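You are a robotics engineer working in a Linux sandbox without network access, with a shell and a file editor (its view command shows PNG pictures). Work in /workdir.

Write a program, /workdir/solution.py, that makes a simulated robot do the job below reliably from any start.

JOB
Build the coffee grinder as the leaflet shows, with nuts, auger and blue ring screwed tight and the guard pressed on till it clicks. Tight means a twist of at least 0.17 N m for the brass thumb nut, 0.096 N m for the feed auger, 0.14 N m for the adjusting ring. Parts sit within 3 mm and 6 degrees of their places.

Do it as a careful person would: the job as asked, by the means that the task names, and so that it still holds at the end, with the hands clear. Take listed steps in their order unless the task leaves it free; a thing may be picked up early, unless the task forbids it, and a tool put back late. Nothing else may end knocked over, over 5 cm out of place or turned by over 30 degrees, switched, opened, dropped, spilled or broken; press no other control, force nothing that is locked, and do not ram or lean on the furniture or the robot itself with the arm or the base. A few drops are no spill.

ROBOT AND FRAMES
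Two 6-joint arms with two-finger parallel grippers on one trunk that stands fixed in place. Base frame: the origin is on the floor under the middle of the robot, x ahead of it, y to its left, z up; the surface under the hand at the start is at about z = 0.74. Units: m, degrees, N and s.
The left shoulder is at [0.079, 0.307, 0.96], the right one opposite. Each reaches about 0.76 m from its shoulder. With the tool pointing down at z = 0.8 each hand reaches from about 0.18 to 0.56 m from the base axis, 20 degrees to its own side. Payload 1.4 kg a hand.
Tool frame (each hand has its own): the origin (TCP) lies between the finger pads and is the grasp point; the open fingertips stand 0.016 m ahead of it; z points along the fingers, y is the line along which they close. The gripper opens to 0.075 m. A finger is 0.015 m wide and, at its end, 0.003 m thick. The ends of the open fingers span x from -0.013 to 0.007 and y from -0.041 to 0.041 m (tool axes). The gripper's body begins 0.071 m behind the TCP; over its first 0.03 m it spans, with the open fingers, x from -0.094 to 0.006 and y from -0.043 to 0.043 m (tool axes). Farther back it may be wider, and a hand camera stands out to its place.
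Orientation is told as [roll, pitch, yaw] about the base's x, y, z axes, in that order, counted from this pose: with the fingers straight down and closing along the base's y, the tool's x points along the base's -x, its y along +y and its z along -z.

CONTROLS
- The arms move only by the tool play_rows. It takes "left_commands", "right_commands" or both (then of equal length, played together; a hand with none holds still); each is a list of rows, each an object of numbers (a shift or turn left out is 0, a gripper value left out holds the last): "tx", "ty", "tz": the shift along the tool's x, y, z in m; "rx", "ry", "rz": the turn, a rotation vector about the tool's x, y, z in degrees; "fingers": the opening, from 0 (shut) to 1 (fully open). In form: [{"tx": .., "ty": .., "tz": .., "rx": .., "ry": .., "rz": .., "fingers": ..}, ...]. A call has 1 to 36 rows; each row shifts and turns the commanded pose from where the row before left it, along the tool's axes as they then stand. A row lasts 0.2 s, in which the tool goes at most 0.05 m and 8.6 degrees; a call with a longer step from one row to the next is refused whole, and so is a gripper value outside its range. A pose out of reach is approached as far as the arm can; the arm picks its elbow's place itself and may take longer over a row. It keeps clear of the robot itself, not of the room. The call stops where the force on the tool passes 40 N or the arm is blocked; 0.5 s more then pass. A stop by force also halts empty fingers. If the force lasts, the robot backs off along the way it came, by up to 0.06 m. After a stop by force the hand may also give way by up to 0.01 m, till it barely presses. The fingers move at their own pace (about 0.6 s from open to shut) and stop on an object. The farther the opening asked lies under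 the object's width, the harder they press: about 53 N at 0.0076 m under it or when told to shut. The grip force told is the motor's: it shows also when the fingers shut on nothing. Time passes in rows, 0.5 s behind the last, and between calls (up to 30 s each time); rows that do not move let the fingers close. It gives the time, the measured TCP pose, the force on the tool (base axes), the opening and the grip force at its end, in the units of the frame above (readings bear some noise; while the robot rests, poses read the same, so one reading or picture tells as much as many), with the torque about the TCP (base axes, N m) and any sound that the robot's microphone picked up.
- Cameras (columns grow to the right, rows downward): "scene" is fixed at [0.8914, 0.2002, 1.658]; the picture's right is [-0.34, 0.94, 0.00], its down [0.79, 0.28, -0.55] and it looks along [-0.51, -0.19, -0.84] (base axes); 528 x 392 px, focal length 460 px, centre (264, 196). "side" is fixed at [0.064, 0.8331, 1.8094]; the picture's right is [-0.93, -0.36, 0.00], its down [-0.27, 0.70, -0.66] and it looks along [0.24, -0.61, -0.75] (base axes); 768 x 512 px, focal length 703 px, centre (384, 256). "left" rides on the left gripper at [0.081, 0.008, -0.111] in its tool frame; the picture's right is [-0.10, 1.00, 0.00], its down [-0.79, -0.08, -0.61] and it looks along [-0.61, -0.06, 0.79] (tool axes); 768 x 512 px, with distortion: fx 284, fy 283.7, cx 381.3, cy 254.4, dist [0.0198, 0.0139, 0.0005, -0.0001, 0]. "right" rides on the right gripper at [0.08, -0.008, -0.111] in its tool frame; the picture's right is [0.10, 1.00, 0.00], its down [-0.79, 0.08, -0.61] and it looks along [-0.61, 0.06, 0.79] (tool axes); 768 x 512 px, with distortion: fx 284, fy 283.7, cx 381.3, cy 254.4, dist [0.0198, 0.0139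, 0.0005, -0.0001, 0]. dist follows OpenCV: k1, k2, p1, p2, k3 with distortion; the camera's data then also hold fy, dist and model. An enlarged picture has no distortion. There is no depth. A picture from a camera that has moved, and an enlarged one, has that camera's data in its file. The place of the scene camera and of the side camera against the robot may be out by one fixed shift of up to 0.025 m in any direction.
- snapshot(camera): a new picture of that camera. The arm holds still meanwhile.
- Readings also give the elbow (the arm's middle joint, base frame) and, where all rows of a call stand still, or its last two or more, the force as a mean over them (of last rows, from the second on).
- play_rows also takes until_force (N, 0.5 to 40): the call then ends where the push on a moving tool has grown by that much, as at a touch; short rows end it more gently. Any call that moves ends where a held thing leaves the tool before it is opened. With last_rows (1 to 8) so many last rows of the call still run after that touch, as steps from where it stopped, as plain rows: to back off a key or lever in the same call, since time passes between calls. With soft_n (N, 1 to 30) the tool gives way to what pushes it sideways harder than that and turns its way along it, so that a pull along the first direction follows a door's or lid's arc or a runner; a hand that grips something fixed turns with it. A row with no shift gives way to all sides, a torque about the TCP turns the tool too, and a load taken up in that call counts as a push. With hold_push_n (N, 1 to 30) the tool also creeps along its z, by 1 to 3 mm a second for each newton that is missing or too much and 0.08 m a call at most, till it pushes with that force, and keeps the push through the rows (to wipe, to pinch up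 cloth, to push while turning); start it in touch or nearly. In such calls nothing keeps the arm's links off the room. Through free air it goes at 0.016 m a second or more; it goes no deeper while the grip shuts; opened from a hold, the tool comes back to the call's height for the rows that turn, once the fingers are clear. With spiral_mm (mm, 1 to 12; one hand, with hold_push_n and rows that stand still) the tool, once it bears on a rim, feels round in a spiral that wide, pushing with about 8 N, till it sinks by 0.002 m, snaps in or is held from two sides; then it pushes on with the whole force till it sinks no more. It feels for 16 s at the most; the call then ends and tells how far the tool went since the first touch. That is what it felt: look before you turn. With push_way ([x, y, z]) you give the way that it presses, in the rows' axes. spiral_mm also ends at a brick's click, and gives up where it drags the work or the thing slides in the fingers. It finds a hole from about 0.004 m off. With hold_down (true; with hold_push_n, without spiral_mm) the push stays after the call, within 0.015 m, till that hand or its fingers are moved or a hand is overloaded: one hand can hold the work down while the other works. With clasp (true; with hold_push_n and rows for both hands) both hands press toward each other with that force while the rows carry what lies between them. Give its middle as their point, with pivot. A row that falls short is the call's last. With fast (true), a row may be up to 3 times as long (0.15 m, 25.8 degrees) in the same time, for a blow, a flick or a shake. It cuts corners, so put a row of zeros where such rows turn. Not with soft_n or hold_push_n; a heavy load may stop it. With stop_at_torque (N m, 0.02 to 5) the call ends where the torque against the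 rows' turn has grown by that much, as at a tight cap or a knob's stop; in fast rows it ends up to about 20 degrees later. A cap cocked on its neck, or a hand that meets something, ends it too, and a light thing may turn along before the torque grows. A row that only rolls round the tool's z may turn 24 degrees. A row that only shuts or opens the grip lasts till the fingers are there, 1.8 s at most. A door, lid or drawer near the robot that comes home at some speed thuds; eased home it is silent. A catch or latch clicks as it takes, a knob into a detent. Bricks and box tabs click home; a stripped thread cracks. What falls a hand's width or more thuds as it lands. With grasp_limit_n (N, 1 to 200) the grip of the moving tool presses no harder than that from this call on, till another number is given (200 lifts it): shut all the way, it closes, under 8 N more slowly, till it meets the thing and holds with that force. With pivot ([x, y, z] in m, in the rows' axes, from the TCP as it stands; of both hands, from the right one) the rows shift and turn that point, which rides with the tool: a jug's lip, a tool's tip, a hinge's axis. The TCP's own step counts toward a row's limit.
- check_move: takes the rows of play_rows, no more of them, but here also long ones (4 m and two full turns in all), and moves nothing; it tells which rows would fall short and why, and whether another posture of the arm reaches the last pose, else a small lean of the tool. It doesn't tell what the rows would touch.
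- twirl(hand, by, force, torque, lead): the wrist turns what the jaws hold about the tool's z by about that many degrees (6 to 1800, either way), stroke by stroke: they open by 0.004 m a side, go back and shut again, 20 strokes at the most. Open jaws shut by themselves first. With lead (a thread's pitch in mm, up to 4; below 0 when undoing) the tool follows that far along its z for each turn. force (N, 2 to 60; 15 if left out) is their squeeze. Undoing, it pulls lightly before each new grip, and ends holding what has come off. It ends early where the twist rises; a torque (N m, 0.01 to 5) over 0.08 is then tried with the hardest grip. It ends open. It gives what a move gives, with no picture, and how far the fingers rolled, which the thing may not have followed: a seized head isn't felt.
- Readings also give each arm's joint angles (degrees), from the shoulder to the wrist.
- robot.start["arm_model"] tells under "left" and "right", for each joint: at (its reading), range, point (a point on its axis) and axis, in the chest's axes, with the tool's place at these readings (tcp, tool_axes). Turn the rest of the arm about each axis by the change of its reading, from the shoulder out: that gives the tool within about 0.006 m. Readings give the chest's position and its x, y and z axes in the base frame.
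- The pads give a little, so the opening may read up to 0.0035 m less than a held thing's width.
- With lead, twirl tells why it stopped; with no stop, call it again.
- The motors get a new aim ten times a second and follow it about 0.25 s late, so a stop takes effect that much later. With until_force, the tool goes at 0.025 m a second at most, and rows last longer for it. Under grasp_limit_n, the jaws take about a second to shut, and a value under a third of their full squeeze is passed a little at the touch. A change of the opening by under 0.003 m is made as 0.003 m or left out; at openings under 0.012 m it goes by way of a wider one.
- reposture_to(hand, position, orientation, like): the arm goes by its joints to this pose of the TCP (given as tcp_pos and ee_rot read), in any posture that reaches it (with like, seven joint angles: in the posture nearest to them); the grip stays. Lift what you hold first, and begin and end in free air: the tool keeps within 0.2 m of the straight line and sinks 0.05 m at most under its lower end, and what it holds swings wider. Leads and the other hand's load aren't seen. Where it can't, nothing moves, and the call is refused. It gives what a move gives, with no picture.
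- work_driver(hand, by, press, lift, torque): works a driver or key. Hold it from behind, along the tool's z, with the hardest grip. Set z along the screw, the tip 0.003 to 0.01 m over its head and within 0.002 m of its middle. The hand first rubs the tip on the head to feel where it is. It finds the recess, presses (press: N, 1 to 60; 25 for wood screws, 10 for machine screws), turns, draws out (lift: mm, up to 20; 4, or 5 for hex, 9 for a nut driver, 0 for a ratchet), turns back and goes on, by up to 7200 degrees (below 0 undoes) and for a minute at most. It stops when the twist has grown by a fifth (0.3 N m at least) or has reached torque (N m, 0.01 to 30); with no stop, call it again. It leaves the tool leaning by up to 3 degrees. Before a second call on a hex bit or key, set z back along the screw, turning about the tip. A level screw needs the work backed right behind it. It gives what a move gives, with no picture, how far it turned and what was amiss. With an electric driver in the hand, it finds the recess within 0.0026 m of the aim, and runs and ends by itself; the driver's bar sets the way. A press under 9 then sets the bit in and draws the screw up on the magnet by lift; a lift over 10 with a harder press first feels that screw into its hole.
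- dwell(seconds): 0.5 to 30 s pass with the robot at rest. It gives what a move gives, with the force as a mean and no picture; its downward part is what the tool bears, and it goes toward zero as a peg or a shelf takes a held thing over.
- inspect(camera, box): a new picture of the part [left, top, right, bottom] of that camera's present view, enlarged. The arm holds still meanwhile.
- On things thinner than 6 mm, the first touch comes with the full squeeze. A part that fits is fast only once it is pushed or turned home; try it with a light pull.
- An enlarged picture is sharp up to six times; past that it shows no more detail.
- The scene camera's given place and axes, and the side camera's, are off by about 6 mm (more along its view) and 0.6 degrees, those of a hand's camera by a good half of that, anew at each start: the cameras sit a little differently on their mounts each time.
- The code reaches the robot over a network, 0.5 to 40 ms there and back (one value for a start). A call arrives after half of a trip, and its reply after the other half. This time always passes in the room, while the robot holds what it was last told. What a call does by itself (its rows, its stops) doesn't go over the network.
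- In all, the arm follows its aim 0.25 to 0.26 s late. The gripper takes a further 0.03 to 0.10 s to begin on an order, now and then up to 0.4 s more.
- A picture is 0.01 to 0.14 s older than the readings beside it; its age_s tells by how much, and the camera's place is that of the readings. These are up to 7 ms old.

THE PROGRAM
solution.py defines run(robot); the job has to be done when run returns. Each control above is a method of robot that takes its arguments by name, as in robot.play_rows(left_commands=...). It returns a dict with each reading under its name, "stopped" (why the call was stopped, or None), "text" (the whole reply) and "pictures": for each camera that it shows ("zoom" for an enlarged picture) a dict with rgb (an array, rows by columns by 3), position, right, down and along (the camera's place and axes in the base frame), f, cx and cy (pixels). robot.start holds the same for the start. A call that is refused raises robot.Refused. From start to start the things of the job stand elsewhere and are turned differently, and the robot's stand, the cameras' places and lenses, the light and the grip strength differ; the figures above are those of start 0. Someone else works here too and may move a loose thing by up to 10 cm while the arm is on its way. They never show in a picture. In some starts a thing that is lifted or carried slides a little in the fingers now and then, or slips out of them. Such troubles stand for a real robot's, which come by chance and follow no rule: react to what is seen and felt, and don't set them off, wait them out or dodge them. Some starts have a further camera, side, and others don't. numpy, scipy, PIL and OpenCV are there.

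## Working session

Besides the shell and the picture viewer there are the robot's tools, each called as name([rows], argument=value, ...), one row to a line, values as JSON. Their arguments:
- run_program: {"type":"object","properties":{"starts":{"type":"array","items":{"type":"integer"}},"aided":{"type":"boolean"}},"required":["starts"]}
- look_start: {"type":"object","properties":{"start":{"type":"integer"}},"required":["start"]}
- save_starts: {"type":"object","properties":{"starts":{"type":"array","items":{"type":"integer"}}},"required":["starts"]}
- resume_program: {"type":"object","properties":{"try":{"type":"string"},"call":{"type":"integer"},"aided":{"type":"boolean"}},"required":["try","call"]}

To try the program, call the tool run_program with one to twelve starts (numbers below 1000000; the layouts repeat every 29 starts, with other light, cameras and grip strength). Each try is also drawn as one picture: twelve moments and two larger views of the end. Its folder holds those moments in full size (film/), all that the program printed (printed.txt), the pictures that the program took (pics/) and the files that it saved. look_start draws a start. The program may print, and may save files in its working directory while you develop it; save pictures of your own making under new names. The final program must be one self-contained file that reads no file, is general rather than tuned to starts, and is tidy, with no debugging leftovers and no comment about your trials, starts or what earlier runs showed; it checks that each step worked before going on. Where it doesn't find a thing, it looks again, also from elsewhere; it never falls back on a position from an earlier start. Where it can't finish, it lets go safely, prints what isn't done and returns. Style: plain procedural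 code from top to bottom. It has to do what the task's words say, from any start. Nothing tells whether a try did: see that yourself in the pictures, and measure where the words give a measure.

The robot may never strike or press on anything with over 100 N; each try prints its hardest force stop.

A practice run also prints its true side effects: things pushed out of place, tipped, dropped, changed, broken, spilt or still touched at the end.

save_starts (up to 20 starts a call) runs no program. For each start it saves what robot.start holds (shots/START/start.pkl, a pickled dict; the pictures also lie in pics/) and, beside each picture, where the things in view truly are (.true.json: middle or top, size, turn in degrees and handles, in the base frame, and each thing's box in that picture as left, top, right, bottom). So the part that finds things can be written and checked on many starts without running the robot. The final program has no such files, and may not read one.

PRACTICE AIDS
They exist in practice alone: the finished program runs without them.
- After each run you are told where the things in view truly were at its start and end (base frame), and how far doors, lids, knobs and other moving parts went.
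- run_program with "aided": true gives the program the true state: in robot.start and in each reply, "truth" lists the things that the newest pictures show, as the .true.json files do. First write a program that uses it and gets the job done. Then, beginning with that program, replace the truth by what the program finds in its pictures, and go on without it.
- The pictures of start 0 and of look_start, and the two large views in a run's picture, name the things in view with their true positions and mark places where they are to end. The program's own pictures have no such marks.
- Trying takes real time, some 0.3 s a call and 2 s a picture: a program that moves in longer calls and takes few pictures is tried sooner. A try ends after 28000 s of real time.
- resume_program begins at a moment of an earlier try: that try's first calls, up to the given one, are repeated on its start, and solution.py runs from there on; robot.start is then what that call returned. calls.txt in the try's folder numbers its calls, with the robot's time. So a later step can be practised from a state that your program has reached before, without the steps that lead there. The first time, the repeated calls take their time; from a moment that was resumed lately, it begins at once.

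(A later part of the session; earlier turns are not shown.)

run_program(starts=[145,146,147,148,151,152,154,158,161,167,169,170])

```text
start 145: the program ran to its end; ended at 1610 s after 1046 calls; force stops 0; side effects: none; picture: runs/030_start145/film.png
truly, at the start (base frame, m): grinder base middle [0.524, 0.005, 0.779], turned -103.0 degrees; drive gear middle [0.329, 0.128, 0.755], turned 47.0 degrees; grinding chamber middle [0.521, 0.24, 0.772], turned -90.0 degrees; felt washer middle [0.431, 0.18, 0.757], turned -90.0 degrees; paddle wheel middle [0.421, 0.26, 0.759], turned -90.0 degrees; cone burr middle [0.308, 0.252, 0.757], turned 65.0 degrees; short spring middle [0.307, -0.367, 0.755], turned -58.0 degrees; short spring middle [0.386, -0.335, 0.755], turned 170.0 degrees; short spring middle [0.576, -0.291, 0.755], turned -106.0 degrees; burr carrier middle [0.536, -0.2, 0.759], turned -90.0 degrees; ring burr middle [0.402, 0.374, 0.76], turned -159.0 degrees; hopper gasket middle [0.416, -0.29, 0.753], turned -90.0 degrees; brass thumb nut middle [0.336, -0.145, 0.755], turned 131.0 degrees; brass thumb nut middle [0.285, -0.42, 0.747], turned 51.0 degrees; feed auger middle [0.489, 0.429, 0.749], turned -169.0 degrees; adjusting ring middle [0.437, -0.216, 0.756], turned -179.0 degrees
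truly, at the end (base frame, m): grinder base middle [0.393, 0.009, 0.779], turned -88.0 degrees; drive gear middle [0.393, 0.009, 0.767], turned 60.0 degrees; grinding chamber middle [0.389, 0.008, 0.792], turned -88.0 degrees; felt washer middle [0.393, 0.008, 0.778], turned -111.0 degrees; paddle wheel middle [0.393, 0.009, 0.785], turned -126.0 degrees; cone burr middle [0.394, 0.008, 0.798], turned 67.0 degrees; short spring middle [0.376, -0.025, 0.801], turned 31.0 degrees; short spring middle [0.373, 0.041, 0.801], turned -149.0 degrees; short spring middle [0.431, 0.01, 0.801], turned -82.0 degrees; burr carrier middle [0.403, 0.009, 0.806], turned -89.0 degrees; ring burr middle [0.393, 0.009, 0.81], turned 150.0 degrees; hopper gasket middle [0.394, 0.009, 0.83], turned -40.0 degrees; brass thumb nut middle [0.395, -0.059, 0.779], turned 105.0 degrees; brass thumb nut middle [0.391, 0.077, 0.779], turned 155.0 degrees; feed auger middle [0.393, 0.009, 0.818], turned 30.0 degrees; adjusting ring middle [0.393, 0.009, 0.822], turned -155.0 degrees
716 SEARCH short spring finger guard [ 545 -331  759] t0 r0.61; burr carrier [ 551 -172  758] t0 r0.41;
The grinder is built.
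1046 cpu 170 rss 276

start 146: the program ran to its end; ended at 1997 s after 1307 calls; force stops 0; side effects: none; picture: runs/030_start146/film.png
truly, at the start (base frame, m): grinder base middle [0.568, 0.041, 0.779], turned 82.0 degrees; drive gear middle [0.439, 0.448, 0.757], turned 49.0 degrees; grinding chamber middle [0.621, 0.29, 0.772], turned -90.0 degrees; felt washer middle [0.531, 0.23, 0.757], turned -90.0 degrees; paddle wheel middle [0.521, 0.31, 0.759], turned -90.0 degrees; cone burr middle [0.579, 0.471, 0.754], turned 89.0 degrees; short spring middle [0.472, -0.179, 0.755], turned 128.0 degrees; short spring middle [0.432, -0.34, 0.755], turned -64.0 degrees; short spring middle [0.684, -0.33, 0.755], turned -86.0 degrees; burr carrier middle [0.64, -0.144, 0.759], turned -88.0 degrees; ring burr middle [0.526, 0.405, 0.76], turned -90.0 degrees; hopper gasket middle [0.597, -0.23, 0.753], turned -67.0 degrees; brass thumb nut middle [0.491, -0.261, 0.755], turned 118.0 degrees; brass thumb nut middle [0.441, -0.23, 0.756], turned -5.0 degrees; feed auger middle [0.413, 0.167, 0.749], turned -3.0 degrees; adjusting ring middle [0.52, -0.143, 0.756], turned -88.0 degrees
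truly, at the end (base frame, m): grinder base middle [0.446, 0.044, 0.779], turned 54.0 degrees; drive gear middle [0.446, 0.044, 0.767], turned -12.0 degrees; grinding chamber middle [0.449, 0.041, 0.792], turned 54.0 degrees; felt washer middle [0.446, 0.044, 0.778], turned -117.0 degrees; paddle wheel middle [0.446, 0.044, 0.785], turned -125.0 degrees; cone burr middle [0.446, 0.044, 0.798], turned 7.0 degrees; short spring middle [0.415, 0.065, 0.801], turned 129.0 degrees; short spring middle [0.441, 0.005, 0.801], turned -27.0 degrees; burr carrier middle [0.455, 0.047, 0.806], turned -66.0 degrees; ring burr middle [0.446, 0.043, 0.81], turned -132.0 degrees; hopper gasket middle [0.446, 0.043, 0.83], turned -39.0 degrees; brass thumb nut middle [0.485, 0.099, 0.779], turned 152.0 degrees; brass thumb nut middle [0.406, -0.011, 0.779], turned -28.0 degrees; feed auger middle [0.446, 0.044, 0.818], turned 154.0 degrees; adjusting ring middle [0.446, 0.043, 0.822], turned -70.0 degrees; finger guard middle [0.446, 0.043, 0.842], turned 152.0 degrees
873 FAILED the short spring doesn't go onto its place @ enter<put_on<fit_part
Trying again: the short spring doesn't go onto its place
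1243 SEARCH finger guard finger guard [ 510 -270  760] t0 r0.67;
The grinder is built.
1307 cpu 236 rss 296

start 147: the program ran to its end; ended at 1729 s after 1139 calls; force stops 0; side effects: none; picture: runs/030_start147/film.png
truly, at the start (base frame, m): grinder base middle [0.605, -0.014, 0.779], turned 15.0 degrees; drive gear middle [0.449, 0.129, 0.755], turned 16.0 degrees; grinding chamber middle [0.645, 0.256, 0.772], turned 87.0 degrees; felt washer middle [0.531, 0.18, 0.757], turned -90.0 degrees; paddle wheel middle [0.521, 0.26, 0.759], turned -90.0 degrees; cone burr middle [0.6, 0.129, 0.754], turned -61.0 degrees; short spring middle [0.393, -0.182, 0.755], turned -140.0 degrees; short spring middle [0.675, -0.264, 0.755], turned 67.0 degrees; short spring middle [0.424, -0.401, 0.755], turned -128.0 degrees; burr carrier middle [0.589, -0.183, 0.759], turned 85.0 degrees; ring burr middle [0.54, 0.377, 0.76], turned 35.0 degrees; hopper gasket middle [0.512, -0.29, 0.753], turned -84.0 degrees; brass thumb nut middle [0.485, -0.134, 0.751], turned 6.0 degrees; brass thumb nut middle [0.514, -0.408, 0.755], turned 49.0 degrees; feed auger middle [0.384, 0.317, 0.751], turned -179.0 degrees; adjusting ring middle [0.503, -0.195, 0.756], turned -84.0 degrees
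truly, at the end (base frame, m): grinder base middle [0.447, -0.019, 0.779], turned 2.0 degrees; drive gear middle [0.447, -0.019, 0.767], turned 26.0 degrees; grinding chamber middle [0.447, -0.024, 0.792], turned 2.0 degrees; felt washer middle [0.447, -0.019, 0.778], turned -113.0 degrees; paddle wheel middle [0.447, -0.019, 0.785], turned -128.0 degrees; cone burr middle [0.447, -0.019, 0.798], turned -53.0 degrees; short spring middle [0.444, 0.019, 0.801], turned -133.0 degrees; short spring middle [0.48, -0.037, 0.801], turned 106.0 degrees; short spring middle [0.414, -0.04, 0.801], turned -105.0 degrees; burr carrier middle [0.438, -0.025, 0.806], turned 122.0 degrees; ring burr middle [0.446, -0.019, 0.81], turned -11.0 degrees; hopper gasket middle [0.445, -0.019, 0.83], turned -57.0 degrees; brass thumb nut middle [0.515, -0.016, 0.779], turned -63.0 degrees; brass thumb nut middle [0.379, -0.021, 0.779], turned 84.0 degrees; feed auger middle [0.447, -0.019, 0.818], turned 139.0 degrees; adjusting ring middle [0.446, -0.019, 0.822], turned -64.0 degrees
783 SEARCH short spring finger guard [ 586 -346  759] t0 r0.67; burr carrier [ 605 -171  758] t0 r0.59;
The grinder is built.
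1139 cpu 198 rss 275

start 148: the program ran to its end; ended at 1220 s after 779 calls; force stops 0; side effects: none; picture: runs/030_start148/film.png
truly, at the start (base frame, m): grinder base middle [0.51, -0.004, 0.779], turned -134.0 degrees; drive gear middle [0.371, 0.196, 0.757], turned 48.0 degrees; grinding chamber middle [0.593, 0.246, 0.772], turned -93.0 degrees; felt washer middle [0.499, 0.191, 0.757], turned -93.0 degrees; paddle wheel middle [0.493, 0.271, 0.759], turned -93.0 degrees; cone burr middle [0.389, 0.318, 0.757], turned 24.0 degrees; short spring middle [0.335, -0.414, 0.745], turned -64.0 degrees; short spring middle [0.516, -0.393, 0.755], turned 143.0 degrees; short spring middle [0.337, -0.172, 0.745], turned -90.0 degrees; burr carrier middle [0.586, -0.2, 0.759], turned -90.0 degrees; ring burr middle [0.503, 0.366, 0.76], turned -93.0 degrees; hopper gasket middle [0.486, -0.285, 0.753], turned 114.0 degrees; brass thumb nut middle [0.417, -0.276, 0.755], turned -134.0 degrees; brass thumb nut middle [0.619, -0.399, 0.755], turned -82.0 degrees; feed auger middle [0.599, 0.395, 0.759], turned 23.0 degrees; adjusting ring middle [0.466, -0.195, 0.756], turned -90.0 degrees
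truly, at the end (base frame, m): grinder base middle [0.4, 0.008, 0.779], turned -122.0 degrees; drive gear middle [0.4, 0.008, 0.767], turned 32.0 degrees; grinding chamber middle [0.397, 0.009, 0.792], turned -121.0 degrees; felt washer middle [0.4, 0.008, 0.778], turned -113.0 degrees; paddle wheel middle [0.401, 0.008, 0.785], turned -130.0 degrees; cone burr middle [0.401, 0.007, 0.798], turned -15.0 degrees; short spring middle [0.335, -0.414, 0.745], turned -64.0 degrees; short spring middle [0.433, -0.013, 0.801], turned -169.0 degrees; short spring middle [0.337, -0.172, 0.745], turned -90.0 degrees; burr carrier middle [0.586, -0.2, 0.759], turned -90.0 degrees; ring burr middle [0.503, 0.366, 0.76], turned -93.0 degrees; hopper gasket middle [0.486, -0.285, 0.753], turned 115.0 degrees; brass thumb nut middle [0.365, -0.05, 0.779], turned -123.0 degrees; brass thumb nut middle [0.436, 0.066, 0.779], turned -64.0 degrees; feed auger middle [0.4, 0.008, 0.818], turned -24.0 degrees; adjusting ring middle [0.466, -0.195, 0.756], turned -90.0 degrees
356 SEARCH brass thumb nut finger guard [ 610 -286  760] t0 r0.66; burr carrier [ 602 -185  760] t0 r0.56;
769 FAILED the right arm stopped: out of reach @ send<follow<travel<views_round<study<locate<fetch<fit_part
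Trying again: the right arm stopped: out of reach
774 FAILED the right arm stopped: out of reach @ send<follow<travel<views_round<study<locate<fetch<fit_part
Trying again: the right arm stopped: out of reach
779 FAILED the right arm stopped: out of reach @ send<follow<travel<views_round<study<locate<fetch<fit_part
Trying again: the right arm stopped: out of reach
779 GAVE UP [3, 3]
779 cpu 135 rss 263

start 151: the program ran to its end; ended at 1751 s after 1142 calls; force stops 0; side effects: none; picture: runs/030_start151/film.png
truly, at the start (base frame, m): grinder base middle [0.637, 0.057, 0.779], turned -175.0 degrees; drive gear middle [0.397, 0.264, 0.757], turned 83.0 degrees; grinding chamber middle [0.621, 0.29, 0.772], turned -90.0 degrees; felt washer middle [0.531, 0.23, 0.757], turned -90.0 degrees; paddle wheel middle [0.521, 0.31, 0.759], turned -90.0 degrees; cone burr middle [0.401, 0.472, 0.753], turned 81.0 degrees; short spring middle [0.389, -0.336, 0.747], turned -64.0 degrees; short spring middle [0.431, -0.231, 0.755], turned 111.0 degrees; short spring middle [0.385, -0.369, 0.747], turned 70.0 degrees; burr carrier middle [0.636, -0.15, 0.759], turned -90.0 degrees; ring burr middle [0.525, 0.389, 0.76], turned 167.0 degrees; hopper gasket middle [0.612, -0.243, 0.753], turned 135.0 degrees; brass thumb nut middle [0.471, -0.169, 0.755], turned -172.0 degrees; brass thumb nut middle [0.387, -0.239, 0.749], turned 132.0 degrees; feed auger middle [0.417, 0.162, 0.749], turned -162.0 degrees; adjusting ring middle [0.535, -0.128, 0.756], turned 103.0 degrees
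truly, at the end (base frame, m): grinder base middle [0.45, 0.071, 0.779], turned -140.0 degrees; grinding chamber middle [0.448, 0.075, 0.792], turned -140.0 degrees; paddle wheel middle [0.45, 0.071, 0.785], turned -117.0 degrees; cone burr middle [0.45, 0.071, 0.798], turned -30.0 degrees; short spring middle [0.463, 0.107, 0.801], turned -4.0 degrees; short spring middle [0.474, 0.042, 0.801], turned 174.0 degrees; short spring middle [0.413, 0.065, 0.801], turned 99.0 degrees; burr carrier middle [0.454, 0.08, 0.806], turned -21.0 degrees; ring burr middle [0.45, 0.071, 0.81], turned 131.0 degrees; hopper gasket middle [0.45, 0.071, 0.83], turned -165.0 degrees; brass thumb nut middle [0.398, 0.028, 0.779], turned -174.0 degrees; brass thumb nut middle [0.502, 0.115, 0.779], turned 164.0 degrees; feed auger middle [0.45, 0.071, 0.818], turned -99.0 degrees; adjusting ring middle [0.45, 0.071, 0.822], turned 128.0 degrees; finger guard middle [0.45, 0.071, 0.842], turned 101.0 degrees; grinder fittings board middle [0.541, -0.225, 0.747], turned -90.0 degrees
771 FAILED the right arm stopped: stopped in row 7 (right hand): the held thing left the tool; the commanded po @ send<follow<travel<descend_to<set_down<stage<fetch<fit_part
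Trying again: the right arm stopped: stopped in row 7 (right hand): the held thing left the tool; the commanded pose is now the measured one
822 SEARCH short spring finger guard [ 492 -346  760] t0 r0.67; burr carrier [ 618 -175  758] t0 r0.62;
The grinder is built.
1142 cpu 199 rss 281

start 152: the program ran to its end; ended at 1689 s after 1103 calls; force stops 0; side effects: none; picture: runs/030_start152/film.png
truly, at the start (base frame, m): grinder base middle [0.51, 0.004, 0.779], turned -91.0 degrees; drive gear middle [0.375, 0.235, 0.757], turned 126.0 degrees; grinding chamber middle [0.572, 0.24, 0.772], turned -90.0 degrees; felt washer middle [0.481, 0.18, 0.757], turned -90.0 degrees; paddle wheel middle [0.471, 0.26, 0.759], turned -90.0 degrees; cone burr middle [0.476, 0.145, 0.757], turned 55.0 degrees; short spring middle [0.381, -0.391, 0.755], turned -153.0 degrees; short spring middle [0.394, -0.144, 0.755], turned 177.0 degrees; short spring middle [0.336, -0.197, 0.747], turned -16.0 degrees; burr carrier middle [0.586, -0.2, 0.759], turned -90.0 degrees; ring burr middle [0.584, 0.365, 0.76], turned 50.0 degrees; hopper gasket middle [0.466, -0.29, 0.753], turned -90.0 degrees; brass thumb nut middle [0.457, -0.394, 0.755], turned -123.0 degrees; brass thumb nut middle [0.339, -0.262, 0.751], turned 132.0 degrees; feed auger middle [0.442, 0.421, 0.751], turned 144.0 degrees; adjusting ring middle [0.466, -0.195, 0.756], turned -90.0 degrees
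truly, at the end (base frame, m): grinder base middle [0.402, 0.004, 0.779], turned -85.0 degrees; grinding chamber middle [0.398, 0.004, 0.792], turned -85.0 degrees; felt washer middle [0.402, 0.004, 0.778], turned -58.0 degrees; paddle wheel middle [0.402, 0.004, 0.785], turned -124.0 degrees; cone burr middle [0.403, 0.004, 0.798], turned 61.0 degrees; short spring middle [0.386, -0.03, 0.801], turned -25.0 degrees; short spring middle [0.441, 0.008, 0.801], turned 154.0 degrees; short spring middle [0.38, 0.035, 0.801], turned 24.0 degrees; burr carrier middle [0.412, 0.005, 0.806], turned -86.0 degrees; ring burr middle [0.403, 0.004, 0.81], turned 3.0 degrees; hopper gasket middle [0.402, 0.004, 0.83], turned -52.0 degrees; brass thumb nut middle [0.409, -0.064, 0.779], turned -105.0 degrees; brass thumb nut middle [0.396, 0.072, 0.779], turned -157.0 degrees; feed auger middle [0.402, 0.004, 0.818], turned 28.0 degrees; adjusting ring middle [0.402, 0.005, 0.822], turned -64.0 degrees; finger guard middle [0.402, 0.005, 0.842], turned -69.0 degrees
122 FAILED the left arm stopped: stopped in row 7 (left hand): the held thing left the tool; the commanded pose @ send<follow<travel<descend_to<put_on<fit_part
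Trying again: the left arm stopped: stopped in row 7 (left hand): the held thing left the tool; the commanded pose is now the measured one
174 SEARCH grinding chamber grinding chamber [547 150 771] t0 r0.59; finger guard [ 579 -344  761] t0 r0.65;
699 FAILED the right arm stopped: stopped in row 5 (right hand): the held thing left the tool; the commanded po @ send<follow<travel<descend_to<put_on<fit_part
Trying again: the right arm stopped: stopped in row 5 (right hand): the held thing left the tool; the commanded pose is now the measured one
750 SEARCH short spring short spring [ 390 -387  754] t2 r0.60; short spring [ 342 -194  746] t1 r0.46;
The grinder is built.
1103 cpu 188 rss 277

start 154: the program ran to its end; ended at 1616 s after 1059 calls; force stops 0; side effects: none; picture: runs/030_start154/film.png
truly, at the start (base frame, m): grinder base middle [0.511, 0.036, 0.779], turned -9.0 degrees; drive gear middle [0.394, 0.182, 0.757], turned -35.0 degrees; grinding chamber middle [0.592, 0.296, 0.772], turned -85.0 degrees; felt washer middle [0.508, 0.228, 0.757], turned -85.0 degrees; paddle wheel middle [0.491, 0.307, 0.759], turned -85.0 degrees; cone burr middle [0.507, 0.178, 0.754], turned -175.0 degrees; short spring middle [0.531, -0.333, 0.755], turned -41.0 degrees; short spring middle [0.648, -0.304, 0.747], turned 12.0 degrees; short spring middle [0.644, -0.132, 0.747], turned -22.0 degrees; burr carrier middle [0.576, -0.143, 0.759], turned -95.0 degrees; ring burr middle [0.553, 0.422, 0.76], turned -5.0 degrees; hopper gasket middle [0.474, -0.201, 0.753], turned -172.0 degrees; brass thumb nut middle [0.33, -0.123, 0.751], turned -68.0 degrees; brass thumb nut middle [0.414, -0.334, 0.755], turned 180.0 degrees; feed auger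 middle [0.369, 0.288, 0.759], turned -158.0 degrees; adjusting ring middle [0.457, -0.128, 0.756], turned -95.0 degrees
truly, at the end (base frame, m): grinder base middle [0.433, 0.054, 0.779], turned -10.0 degrees; drive gear middle [0.433, 0.054, 0.767], turned -47.0 degrees; grinding chamber middle [0.432, 0.05, 0.792], turned -11.0 degrees; felt washer middle [0.433, 0.054, 0.778], turned -109.0 degrees; paddle wheel middle [0.433, 0.054, 0.785], turned -123.0 degrees; cone burr middle [0.433, 0.054, 0.798], turned -99.0 degrees; short spring middle [0.461, 0.03, 0.801], turned 4.0 degrees; short spring middle [0.396, 0.042, 0.801], turned 66.0 degrees; short spring middle [0.439, 0.092, 0.801], turned 34.0 degrees; burr carrier middle [0.434, 0.064, 0.806], turned -11.0 degrees; ring burr middle [0.432, 0.055, 0.81], turned -43.0 degrees; hopper gasket middle [0.433, 0.055, 0.83], turned -143.0 degrees; brass thumb nut middle [0.366, 0.066, 0.779], turned 31.0 degrees; brass thumb nut middle [0.5, 0.041, 0.779], turned -158.0 degrees; feed auger middle [0.433, 0.054, 0.818], turned 169.0 degrees; adjusting ring middle [0.432, 0.055, 0.822], turned -71.0 degrees
The grinder is built.
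1059 cpu 181 rss 257

start 158: the program ran to its end; ended at 1926 s after 1219 calls; force stops 0; side effects: none; picture: runs/030_start158/film.png
truly, at the start (base frame, m): grinder base middle [0.464, 0.116, 0.779], turned 178.0 degrees; drive gear middle [0.351, 0.294, 0.757], turned 159.0 degrees; grinding chamber middle [0.545, 0.432, 0.772], turned -173.0 degrees; felt washer middle [0.432, 0.34, 0.757], turned -89.0 degrees; paddle wheel middle [0.42, 0.419, 0.759], turned -89.0 degrees; cone burr middle [0.299, 0.471, 0.757], turned 168.0 degrees; short spring middle [0.353, -0.218, 0.755], turned 166.0 degrees; short spring middle [0.347, 0.024, 0.745], turned 179.0 degrees; short spring middle [0.366, -0.184, 0.755], turned 149.0 degrees; burr carrier middle [0.536, -0.05, 0.759], turned -90.0 degrees; ring burr middle [0.422, 0.514, 0.76], turned -89.0 degrees; hopper gasket middle [0.416, -0.14, 0.753], turned -90.0 degrees; brass thumb nut middle [0.285, -0.116, 0.752], turned 63.0 degrees; brass thumb nut middle [0.306, 0.019, 0.75], turned 163.0 degrees; feed auger middle [0.547, 0.521, 0.759], turned 175.0 degrees; adjusting ring middle [0.424, -0.023, 0.756], turned 75.0 degrees
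truly, at the end (base frame, m): grinder base middle [0.464, 0.116, 0.779], turned 177.0 degrees; drive gear middle [0.464, 0.116, 0.767], turned 171.0 degrees; grinding chamber middle [0.464, 0.121, 0.792], turned 177.0 degrees; felt washer middle [0.464, 0.116, 0.778], turned -120.0 degrees; paddle wheel middle [0.464, 0.116, 0.785], turned -129.0 degrees; cone burr middle [0.464, 0.117, 0.798], turned 82.0 degrees; short spring middle [0.497, 0.134, 0.801], turned -126.0 degrees; short spring middle [0.431, 0.137, 0.801], turned -44.0 degrees; short spring middle [0.462, 0.078, 0.801], turned 164.0 degrees; burr carrier middle [0.455, 0.122, 0.806], turned 57.0 degrees; ring burr middle [0.464, 0.117, 0.81], turned -143.0 degrees; hopper gasket middle [0.463, 0.117, 0.83], turned -55.0 degrees; brass thumb nut middle [0.532, 0.113, 0.779], turned -42.0 degrees; brass thumb nut middle [0.396, 0.119, 0.779], turned -168.0 degrees; feed auger middle [0.464, 0.116, 0.818], turned 129.0 degrees; adjusting ring middle [0.463, 0.117, 0.822], turned 94.0 degrees
The grinder is built.
1219 cpu 210 rss 250

start 161: the program ran to its end; ended at 1740 s after 1155 calls; force stops 0; side effects: none; picture: runs/030_start161/film.png
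truly, at the start (base frame, m): grinder base middle [0.528, 0.102, 0.779], turned -80.0 degrees; drive gear middle [0.373, 0.32, 0.757], turned 170.0 degrees; grinding chamber middle [0.585, 0.333, 0.772], turned -95.0 degrees; felt washer middle [0.489, 0.281, 0.757], turned -95.0 degrees; paddle wheel middle [0.486, 0.362, 0.759], turned -95.0 degrees; cone burr middle [0.591, 0.508, 0.755], turned 33.0 degrees; short spring middle [0.427, -0.24, 0.755], turned -120.0 degrees; short spring middle [0.408, -0.173, 0.755], turned 55.0 degrees; short spring middle [0.422, -0.298, 0.755], turned -34.0 degrees; burr carrier middle [0.585, -0.084, 0.759], turned -88.0 degrees; ring burr middle [0.499, 0.456, 0.76], turned -95.0 degrees; hopper gasket middle [0.467, -0.163, 0.753], turned -107.0 degrees; brass thumb nut middle [0.335, -0.043, 0.749], turned -78.0 degrees; brass thumb nut middle [0.332, -0.095, 0.752], turned -78.0 degrees; feed auger middle [0.336, 0.472, 0.751], turned 158.0 degrees; adjusting ring middle [0.45, -0.066, 0.756], turned 149.0 degrees
truly, at the end (base frame, m): grinder base middle [0.402, 0.108, 0.779], turned -66.0 degrees; drive gear middle [0.402, 0.108, 0.767], turned 139.0 degrees; grinding chamber middle [0.398, 0.107, 0.792], turned -66.0 degrees; felt washer middle [0.402, 0.108, 0.778], turned -116.0 degrees; paddle wheel middle [0.402, 0.108, 0.785], turned -126.0 degrees; cone burr middle [0.402, 0.108, 0.798], turned -7.0 degrees; short spring middle [0.436, 0.124, 0.801], turned -67.0 degrees; short spring middle [0.371, 0.131, 0.801], turned 82.0 degrees; short spring middle [0.398, 0.071, 0.801], turned 19.0 degrees; burr carrier middle [0.394, 0.114, 0.806], turned 53.0 degrees; ring burr middle [0.401, 0.109, 0.81],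 turned -139.0 degrees; hopper gasket middle [0.401, 0.108, 0.83], turned -103.0 degrees; brass thumb nut middle [0.429, 0.046, 0.779], turned -120.0 degrees; brass thumb nut middle [0.375, 0.17, 0.779], turned 21.0 degrees; feed auger middle [0.402, 0.108, 0.818], turned 106.0 degrees; adjusting ring middle [0.401, 0.109, 0.822], turned 168.0 degrees
The grinder is built.
1155 cpu 193 rss 257

start 167: the program ran to its end; ended at 2148 s after 1399 calls; force stops 0; side effects: none; picture: runs/030_start167/film.png
truly, at the start (base frame, m): grinder base middle [0.578, 0.044, 0.779], turned -6.0 degrees; drive gear middle [0.455, 0.203, 0.757], turned -29.0 degrees; grinding chamber middle [0.666, 0.287, 0.772], turned -95.0 degrees; felt washer middle [0.57, 0.235, 0.757], turned -95.0 degrees; paddle wheel middle [0.568, 0.316, 0.759], turned -95.0 degrees; cone burr middle [0.434, 0.351, 0.754], turned -116.0 degrees; short spring middle [0.438, -0.149, 0.745], turned -90.0 degrees; short spring middle [0.518, -0.347, 0.755], turned 48.0 degrees; short spring middle [0.501, -0.255, 0.755], turned 161.0 degrees; burr carrier middle [0.688, -0.107, 0.759], turned -72.0 degrees; ring burr middle [0.499, 0.307, 0.76], turned -48.0 degrees; hopper gasket middle [0.638, -0.24, 0.753], turned 100.0 degrees; brass thumb nut middle [0.475, -0.309, 0.755], turned -117.0 degrees; brass thumb nut middle [0.721, -0.204, 0.755], turned 38.0 degrees; feed auger middle [0.486, 0.472, 0.759], turned 71.0 degrees; adjusting ring middle [0.558, -0.183, 0.756], turned -114.0 degrees
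truly, at the end (base frame, m): grinder base middle [0.496, 0.055, 0.779], turned -10.0 degrees; drive gear middle [0.496, 0.055, 0.767], turned -10.0 degrees; grinding chamber middle [0.494, 0.05, 0.792], turned -10.0 degrees; felt washer middle [0.496, 0.055, 0.778], turned -100.0 degrees; paddle wheel middle [0.496, 0.055, 0.785], turned -125.0 degrees; cone burr middle [0.495, 0.055, 0.798], turned 102.0 degrees; short spring middle [0.525, 0.03, 0.801], turned -67.0 degrees; short spring middle [0.459, 0.042, 0.801], turned 110.0 degrees; short spring middle [0.502, 0.092, 0.801], turned -145.0 degrees; burr carrier middle [0.497, 0.064, 0.806], turned -10.0 degrees; ring burr middle [0.495, 0.055, 0.81], turned -78.0 degrees; hopper gasket middle [0.495, 0.054, 0.83], turned 176.0 degrees; brass thumb nut middle [0.429, 0.067, 0.779], turned -94.0 degrees; brass thumb nut middle [0.563, 0.043, 0.779], turned 45.0 degrees; feed auger middle [0.496, 0.055, 0.818], turned 20.0 degrees; adjusting ring middle [0.495, 0.055, 0.822], turned -84.0 degrees
540 SEARCH brass thumb nut finger guard [ 656 -330  760] t0 r0.52; burr carrier [ 675 -110  758] t0 r0.52;
1263 FAILED the right arm stopped: stopped in row 2 (right hand): the held thing left the tool; the commanded po @ send<follow<travel<descend_to<set_down<stage<fetch<fit_part
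Trying again: the right arm stopped: stopped in row 2 (right hand): the held thing left the tool; the commanded pose is now the measured one
The grinder is built.
1399 cpu 233 rss 280

start 169: the program ran to its end; ended at 952 s after 582 calls; force stops 0; side effects: none; picture: runs/030_start169/film.png
truly, at the start (base frame, m): grinder base middle [0.519, 0.005, 0.779], turned 65.0 degrees; drive gear middle [0.342, 0.355, 0.757], turned 165.0 degrees; grinding chamber middle [0.522, 0.24, 0.772], turned -90.0 degrees; felt washer middle [0.431, 0.18, 0.757], turned -90.0 degrees; paddle wheel middle [0.421, 0.26, 0.759], turned -90.0 degrees; cone burr middle [0.284, 0.277, 0.753], turned -55.0 degrees; short spring middle [0.315, -0.145, 0.755], turned -85.0 degrees; short spring middle [0.551, -0.37, 0.755], turned -159.0 degrees; short spring middle [0.557, -0.259, 0.755], turned 19.0 degrees; burr carrier middle [0.538, -0.183, 0.759], turned -46.0 degrees; ring burr middle [0.431, 0.339, 0.76], turned -86.0 degrees; hopper gasket middle [0.416, -0.29, 0.753], turned -90.0 degrees; brass thumb nut middle [0.391, -0.349, 0.755], turned -97.0 degrees; brass thumb nut middle [0.309, -0.325, 0.755], turned -104.0 degrees; feed auger middle [0.563, 0.347, 0.759], turned -179.0 degrees; adjusting ring middle [0.416, -0.195, 0.756], turned -90.0 degrees
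truly, at the end (base frame, m): grinder base middle [0.409, -0.005, 0.779], turned 38.0 degrees; drive gear middle [0.41, -0.005, 0.767], turned 119.0 degrees; grinding chamber middle [0.412, -0.008, 0.792], turned 37.0 degrees; felt washer middle [0.409, -0.004, 0.778], turned -78.0 degrees; paddle wheel middle [0.41, -0.005, 0.785], turned -120.0 degrees; cone burr middle [0.261, 0.296, 0.749], turned -49.0 degrees; short spring middle [0.315, -0.145, 0.755], turned -85.0 degrees; short spring middle [0.551, -0.37, 0.755], turned -159.0 degrees; short spring middle [0.557, -0.259, 0.755], turned 19.0 degrees; burr carrier middle [0.538, -0.183, 0.759], turned -47.0 degrees; ring burr middle [0.431, 0.339, 0.76], turned -86.0 degrees; hopper gasket middle [0.416, -0.29, 0.753], turned -90.0 degrees; brass thumb nut middle [0.355, -0.046, 0.779], turned -101.0 degrees; brass thumb nut middle [0.463, 0.037, 0.779], turned -53.0 degrees; feed auger middle [0.563, 0.347, 0.759], turned -179.0 degrees; adjusting ring middle [0.416, -0.195, 0.756], turned -90.0 degrees
571 SEARCH cone burr finger guard [ 505 -332  760] t0 r0.69; burr carrier [ 517 -211  759] t0 r0.64;
576 FAILED the left arm stopped: out of reach @ send<follow<travel<views_round<study<locate<fetch<fit_part
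Trying again: the left arm stopped: out of reach
579 FAILED the left arm stopped: out of reach @ send<follow<travel<views_round<study<locate<fetch<fit_part
Trying again: the left arm stopped: out of reach
582 FAILED the left arm stopped: out of reach @ send<follow<travel<views_round<study<locate<fetch<fit_part
Trying again: the left arm stopped: out of reach
582 GAVE UP [3, 3]
582 cpu 123 rss 279

start 170: the program ran to its end; ended at 1798 s after 1254 calls; force stops 0; side effects: none; picture: runs/030_start170/film.png
truly, at the start (base frame, m): grinder base middle [0.491, 0.156, 0.779], turned -81.0 degrees; drive gear middle [0.322, 0.34, 0.757], turned 166.0 degrees; grinding chamber middle [0.524, 0.388, 0.772], turned -91.0 degrees; felt washer middle [0.432, 0.329, 0.757], turned -91.0 degrees; paddle wheel middle [0.423, 0.41, 0.759], turned -91.0 degrees; cone burr middle [0.344, 0.441, 0.764], turned -91.0 degrees; short spring middle [0.524, 0.022, 0.747], turned -68.0 degrees; short spring middle [0.441, -0.27, 0.747], turned -115.0 degrees; short spring middle [0.528, -0.271, 0.747], turned 32.0 degrees; burr carrier middle [0.503, -0.114, 0.759], turned -84.0 degrees; ring burr middle [0.381, 0.496, 0.76], turned 96.0 degrees; hopper gasket middle [0.408, -0.125, 0.753], turned 106.0 degrees; brass thumb nut middle [0.298, -0.001, 0.755], turned -129.0 degrees; brass thumb nut middle [0.313, -0.179, 0.755], turned 134.0 degrees; feed auger middle [0.286, 0.459, 0.751], turned -45.0 degrees; adjusting ring middle [0.403, -0.02, 0.756], turned 176.0 degrees
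truly, at the end (base frame, m): grinder base middle [0.406, 0.151, 0.779], turned -74.0 degrees; drive gear middle [0.406, 0.151, 0.767], turned 115.0 degrees; grinding chamber middle [0.402, 0.15, 0.792], turned -74.0 degrees; felt washer middle [0.406, 0.151, 0.778], turned -119.0 degrees; paddle wheel middle [0.406, 0.151, 0.785], turned -127.0 degrees; cone burr middle [0.406, 0.151, 0.798], turned -143.0 degrees; short spring middle [0.443, 0.162, 0.801], turned -29.0 degrees; short spring middle [0.379, 0.178, 0.801], turned -135.0 degrees; short spring middle [0.396, 0.114, 0.801], turned -169.0 degrees; burr carrier middle [0.399, 0.158, 0.806], turned 46.0 degrees; ring burr middle [0.406, 0.151, 0.81], turned 45.0 degrees; hopper gasket middle [0.406, 0.151, 0.83], turned 147.0 degrees; brass thumb nut middle [0.424, 0.086, 0.779], turned -120.0 degrees; brass thumb nut middle [0.388, 0.217, 0.779], turned 160.0 degrees; feed auger middle [0.406, 0.151, 0.818], turned -136.0 degrees; adjusting ring middle [0.406, 0.151, 0.822], turned -165.0 degrees
The grinder is built.
1254 cpu 186 rss 268
```

```bash
cd /workdir; ls runs | tail -15; grep -n '!!' runs/030_start148/log.txt runs/030_start169/log.txt
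```

```text
029_start143
029_start144
029_start95
030_start145
030_start146
030_start147
030_start148
030_start151
030_start152
030_start154
030_start158
030_start161
030_start167
030_start169
030_start170
runs/030_start148/log.txt:3:3 t2 r3   !! None right joints allow a turn about the tool's z of: [160.0, -90.0]
runs/030_start148/log.txt:5:4 t4 r5   !! None left joints allow a turn about the tool's z of: [90.0, -160.0]
runs/030_start148/log.txt:107:269 t464 r914   !! stopped in row 4 (left hand): the torque grew by the amount asked; the commanded pose is now the measured one left joints allow a turn about the tool's z of: [180.0, -50.0] stopped in row 4 (left hand): the torque grew by the amount asked; the commanded pose is now the measured one
runs/030_start148/log.txt:166:465 t799 r1476   !! stopped in row 4 (left hand): the torque grew by the amount asked; the commanded pose is now the measured one left joints allow a turn about the tool's z of: [220.0, -10.0] stopped in row 4 (left hand): the torque grew by the amount asked; the commanded pose is now the measured one
runs/030_start148/log.txt:238:657 t1054 r1978   !! stopped in row 20 (left hand): the torque grew by the amount asked; the commanded pose is now the measured one left joints allow a turn about the tool's z of: [40.0, -200.0] stopped in row 20 (left hand): the torque grew by the amount asked; the commanded pose is now the measured one
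runs/030_start148/log.txt:271:767 t1204 r2311   !! None right hand out of reach, approached as far as the arm can: row 8 (row 8: the arm would meet the robot's body; short by 0.004 m and 1.0 degrees) right joints allow a turn about the tool's z of: [0.0, -150.0]
runs/030_start148/log.txt:273:772 t1210 r2318   !! None right hand out of reach, approached as far as the arm can: row 8 (row 8: the arm would meet the robot's body; short by 0.006 m and 1.0 degrees) right joints allow a turn about the tool's z of: [100.0, -150.0]
runs/030_start148/log.txt:275:777 t1216 r2325   !! None right hand out of reach, approached as far as the arm can: row 8 (row 8: the arm would meet the robot's body; short by 0.004 m and 1.0 degrees) right joints allow a turn about the tool's z of: [100.0, -150.0]
runs/030_start169/log.txt:3:3 t2 r3   !! None right joints allow a turn about the tool's z of: [160.0, -90.0]
runs/030_start169/log.txt:5:4 t4 r5   !! None left joints allow a turn about the tool's z of: [90.0, -160.0]
runs/030_start169/log.txt:108:263 t485 r971   !! stopped in row 10 (right hand): the torque grew by the amount asked; the commanded pose is now the measured one right joints allow a turn about the tool's z of: [120.0, -120.0] stopped in row 10 (right hand): the torque grew by the amount asked; the commanded pose is now the measured one
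runs/030_start169/log.txt:119:315 t540 r1076   !! stopped in row 5 (right hand): the torque grew by the amount asked; the commanded pose is now the measured one right joints allow a turn about the tool's z of: [40.0, -50.0] stopped in row 5 (right hand): the torque grew by the amount asked; the commanded pose is now the measured one
runs/030_start169/log.txt:171:430 t752 r1514   !! stopped in row 18 (right hand): the torque grew by the amount asked; the commanded pose is now the measured one right joints allow a turn about the tool's z of: [10.0, -120.0] stopped in row 18 (right hand): the torque grew by the amount asked; the commanded pose is now the measured one
runs/030_start169/log.txt:206:574 t944 r1797   !! None left hand out of reach, approached as far as the arm can: row 5 (row 5: the arm would meet the robot's body; short by 0.004 m and 11.0 degrees) left joints allow a turn about the tool's z of: [0.0, -40.0]
runs/030_start169/log.txt:208:577 t947 r1799   !! None left hand out of reach, approached as far as the arm can: row 1 (row 1: the arm would meet the robot's body; short by 0.004 m and 3.0 degrees) left joints allow a turn about the tool's z of: [0.0, -40.0]
runs/030_start169/log.txt:210:580 t949 r1801   !! None left hand out of reach, approached as far as the arm can: row 1 (row 1: the arm would meet the robot's body; short by 0.004 m and 3.0 degrees) left joints allow a turn about the tool's z of: [0.0, -40.0]
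```

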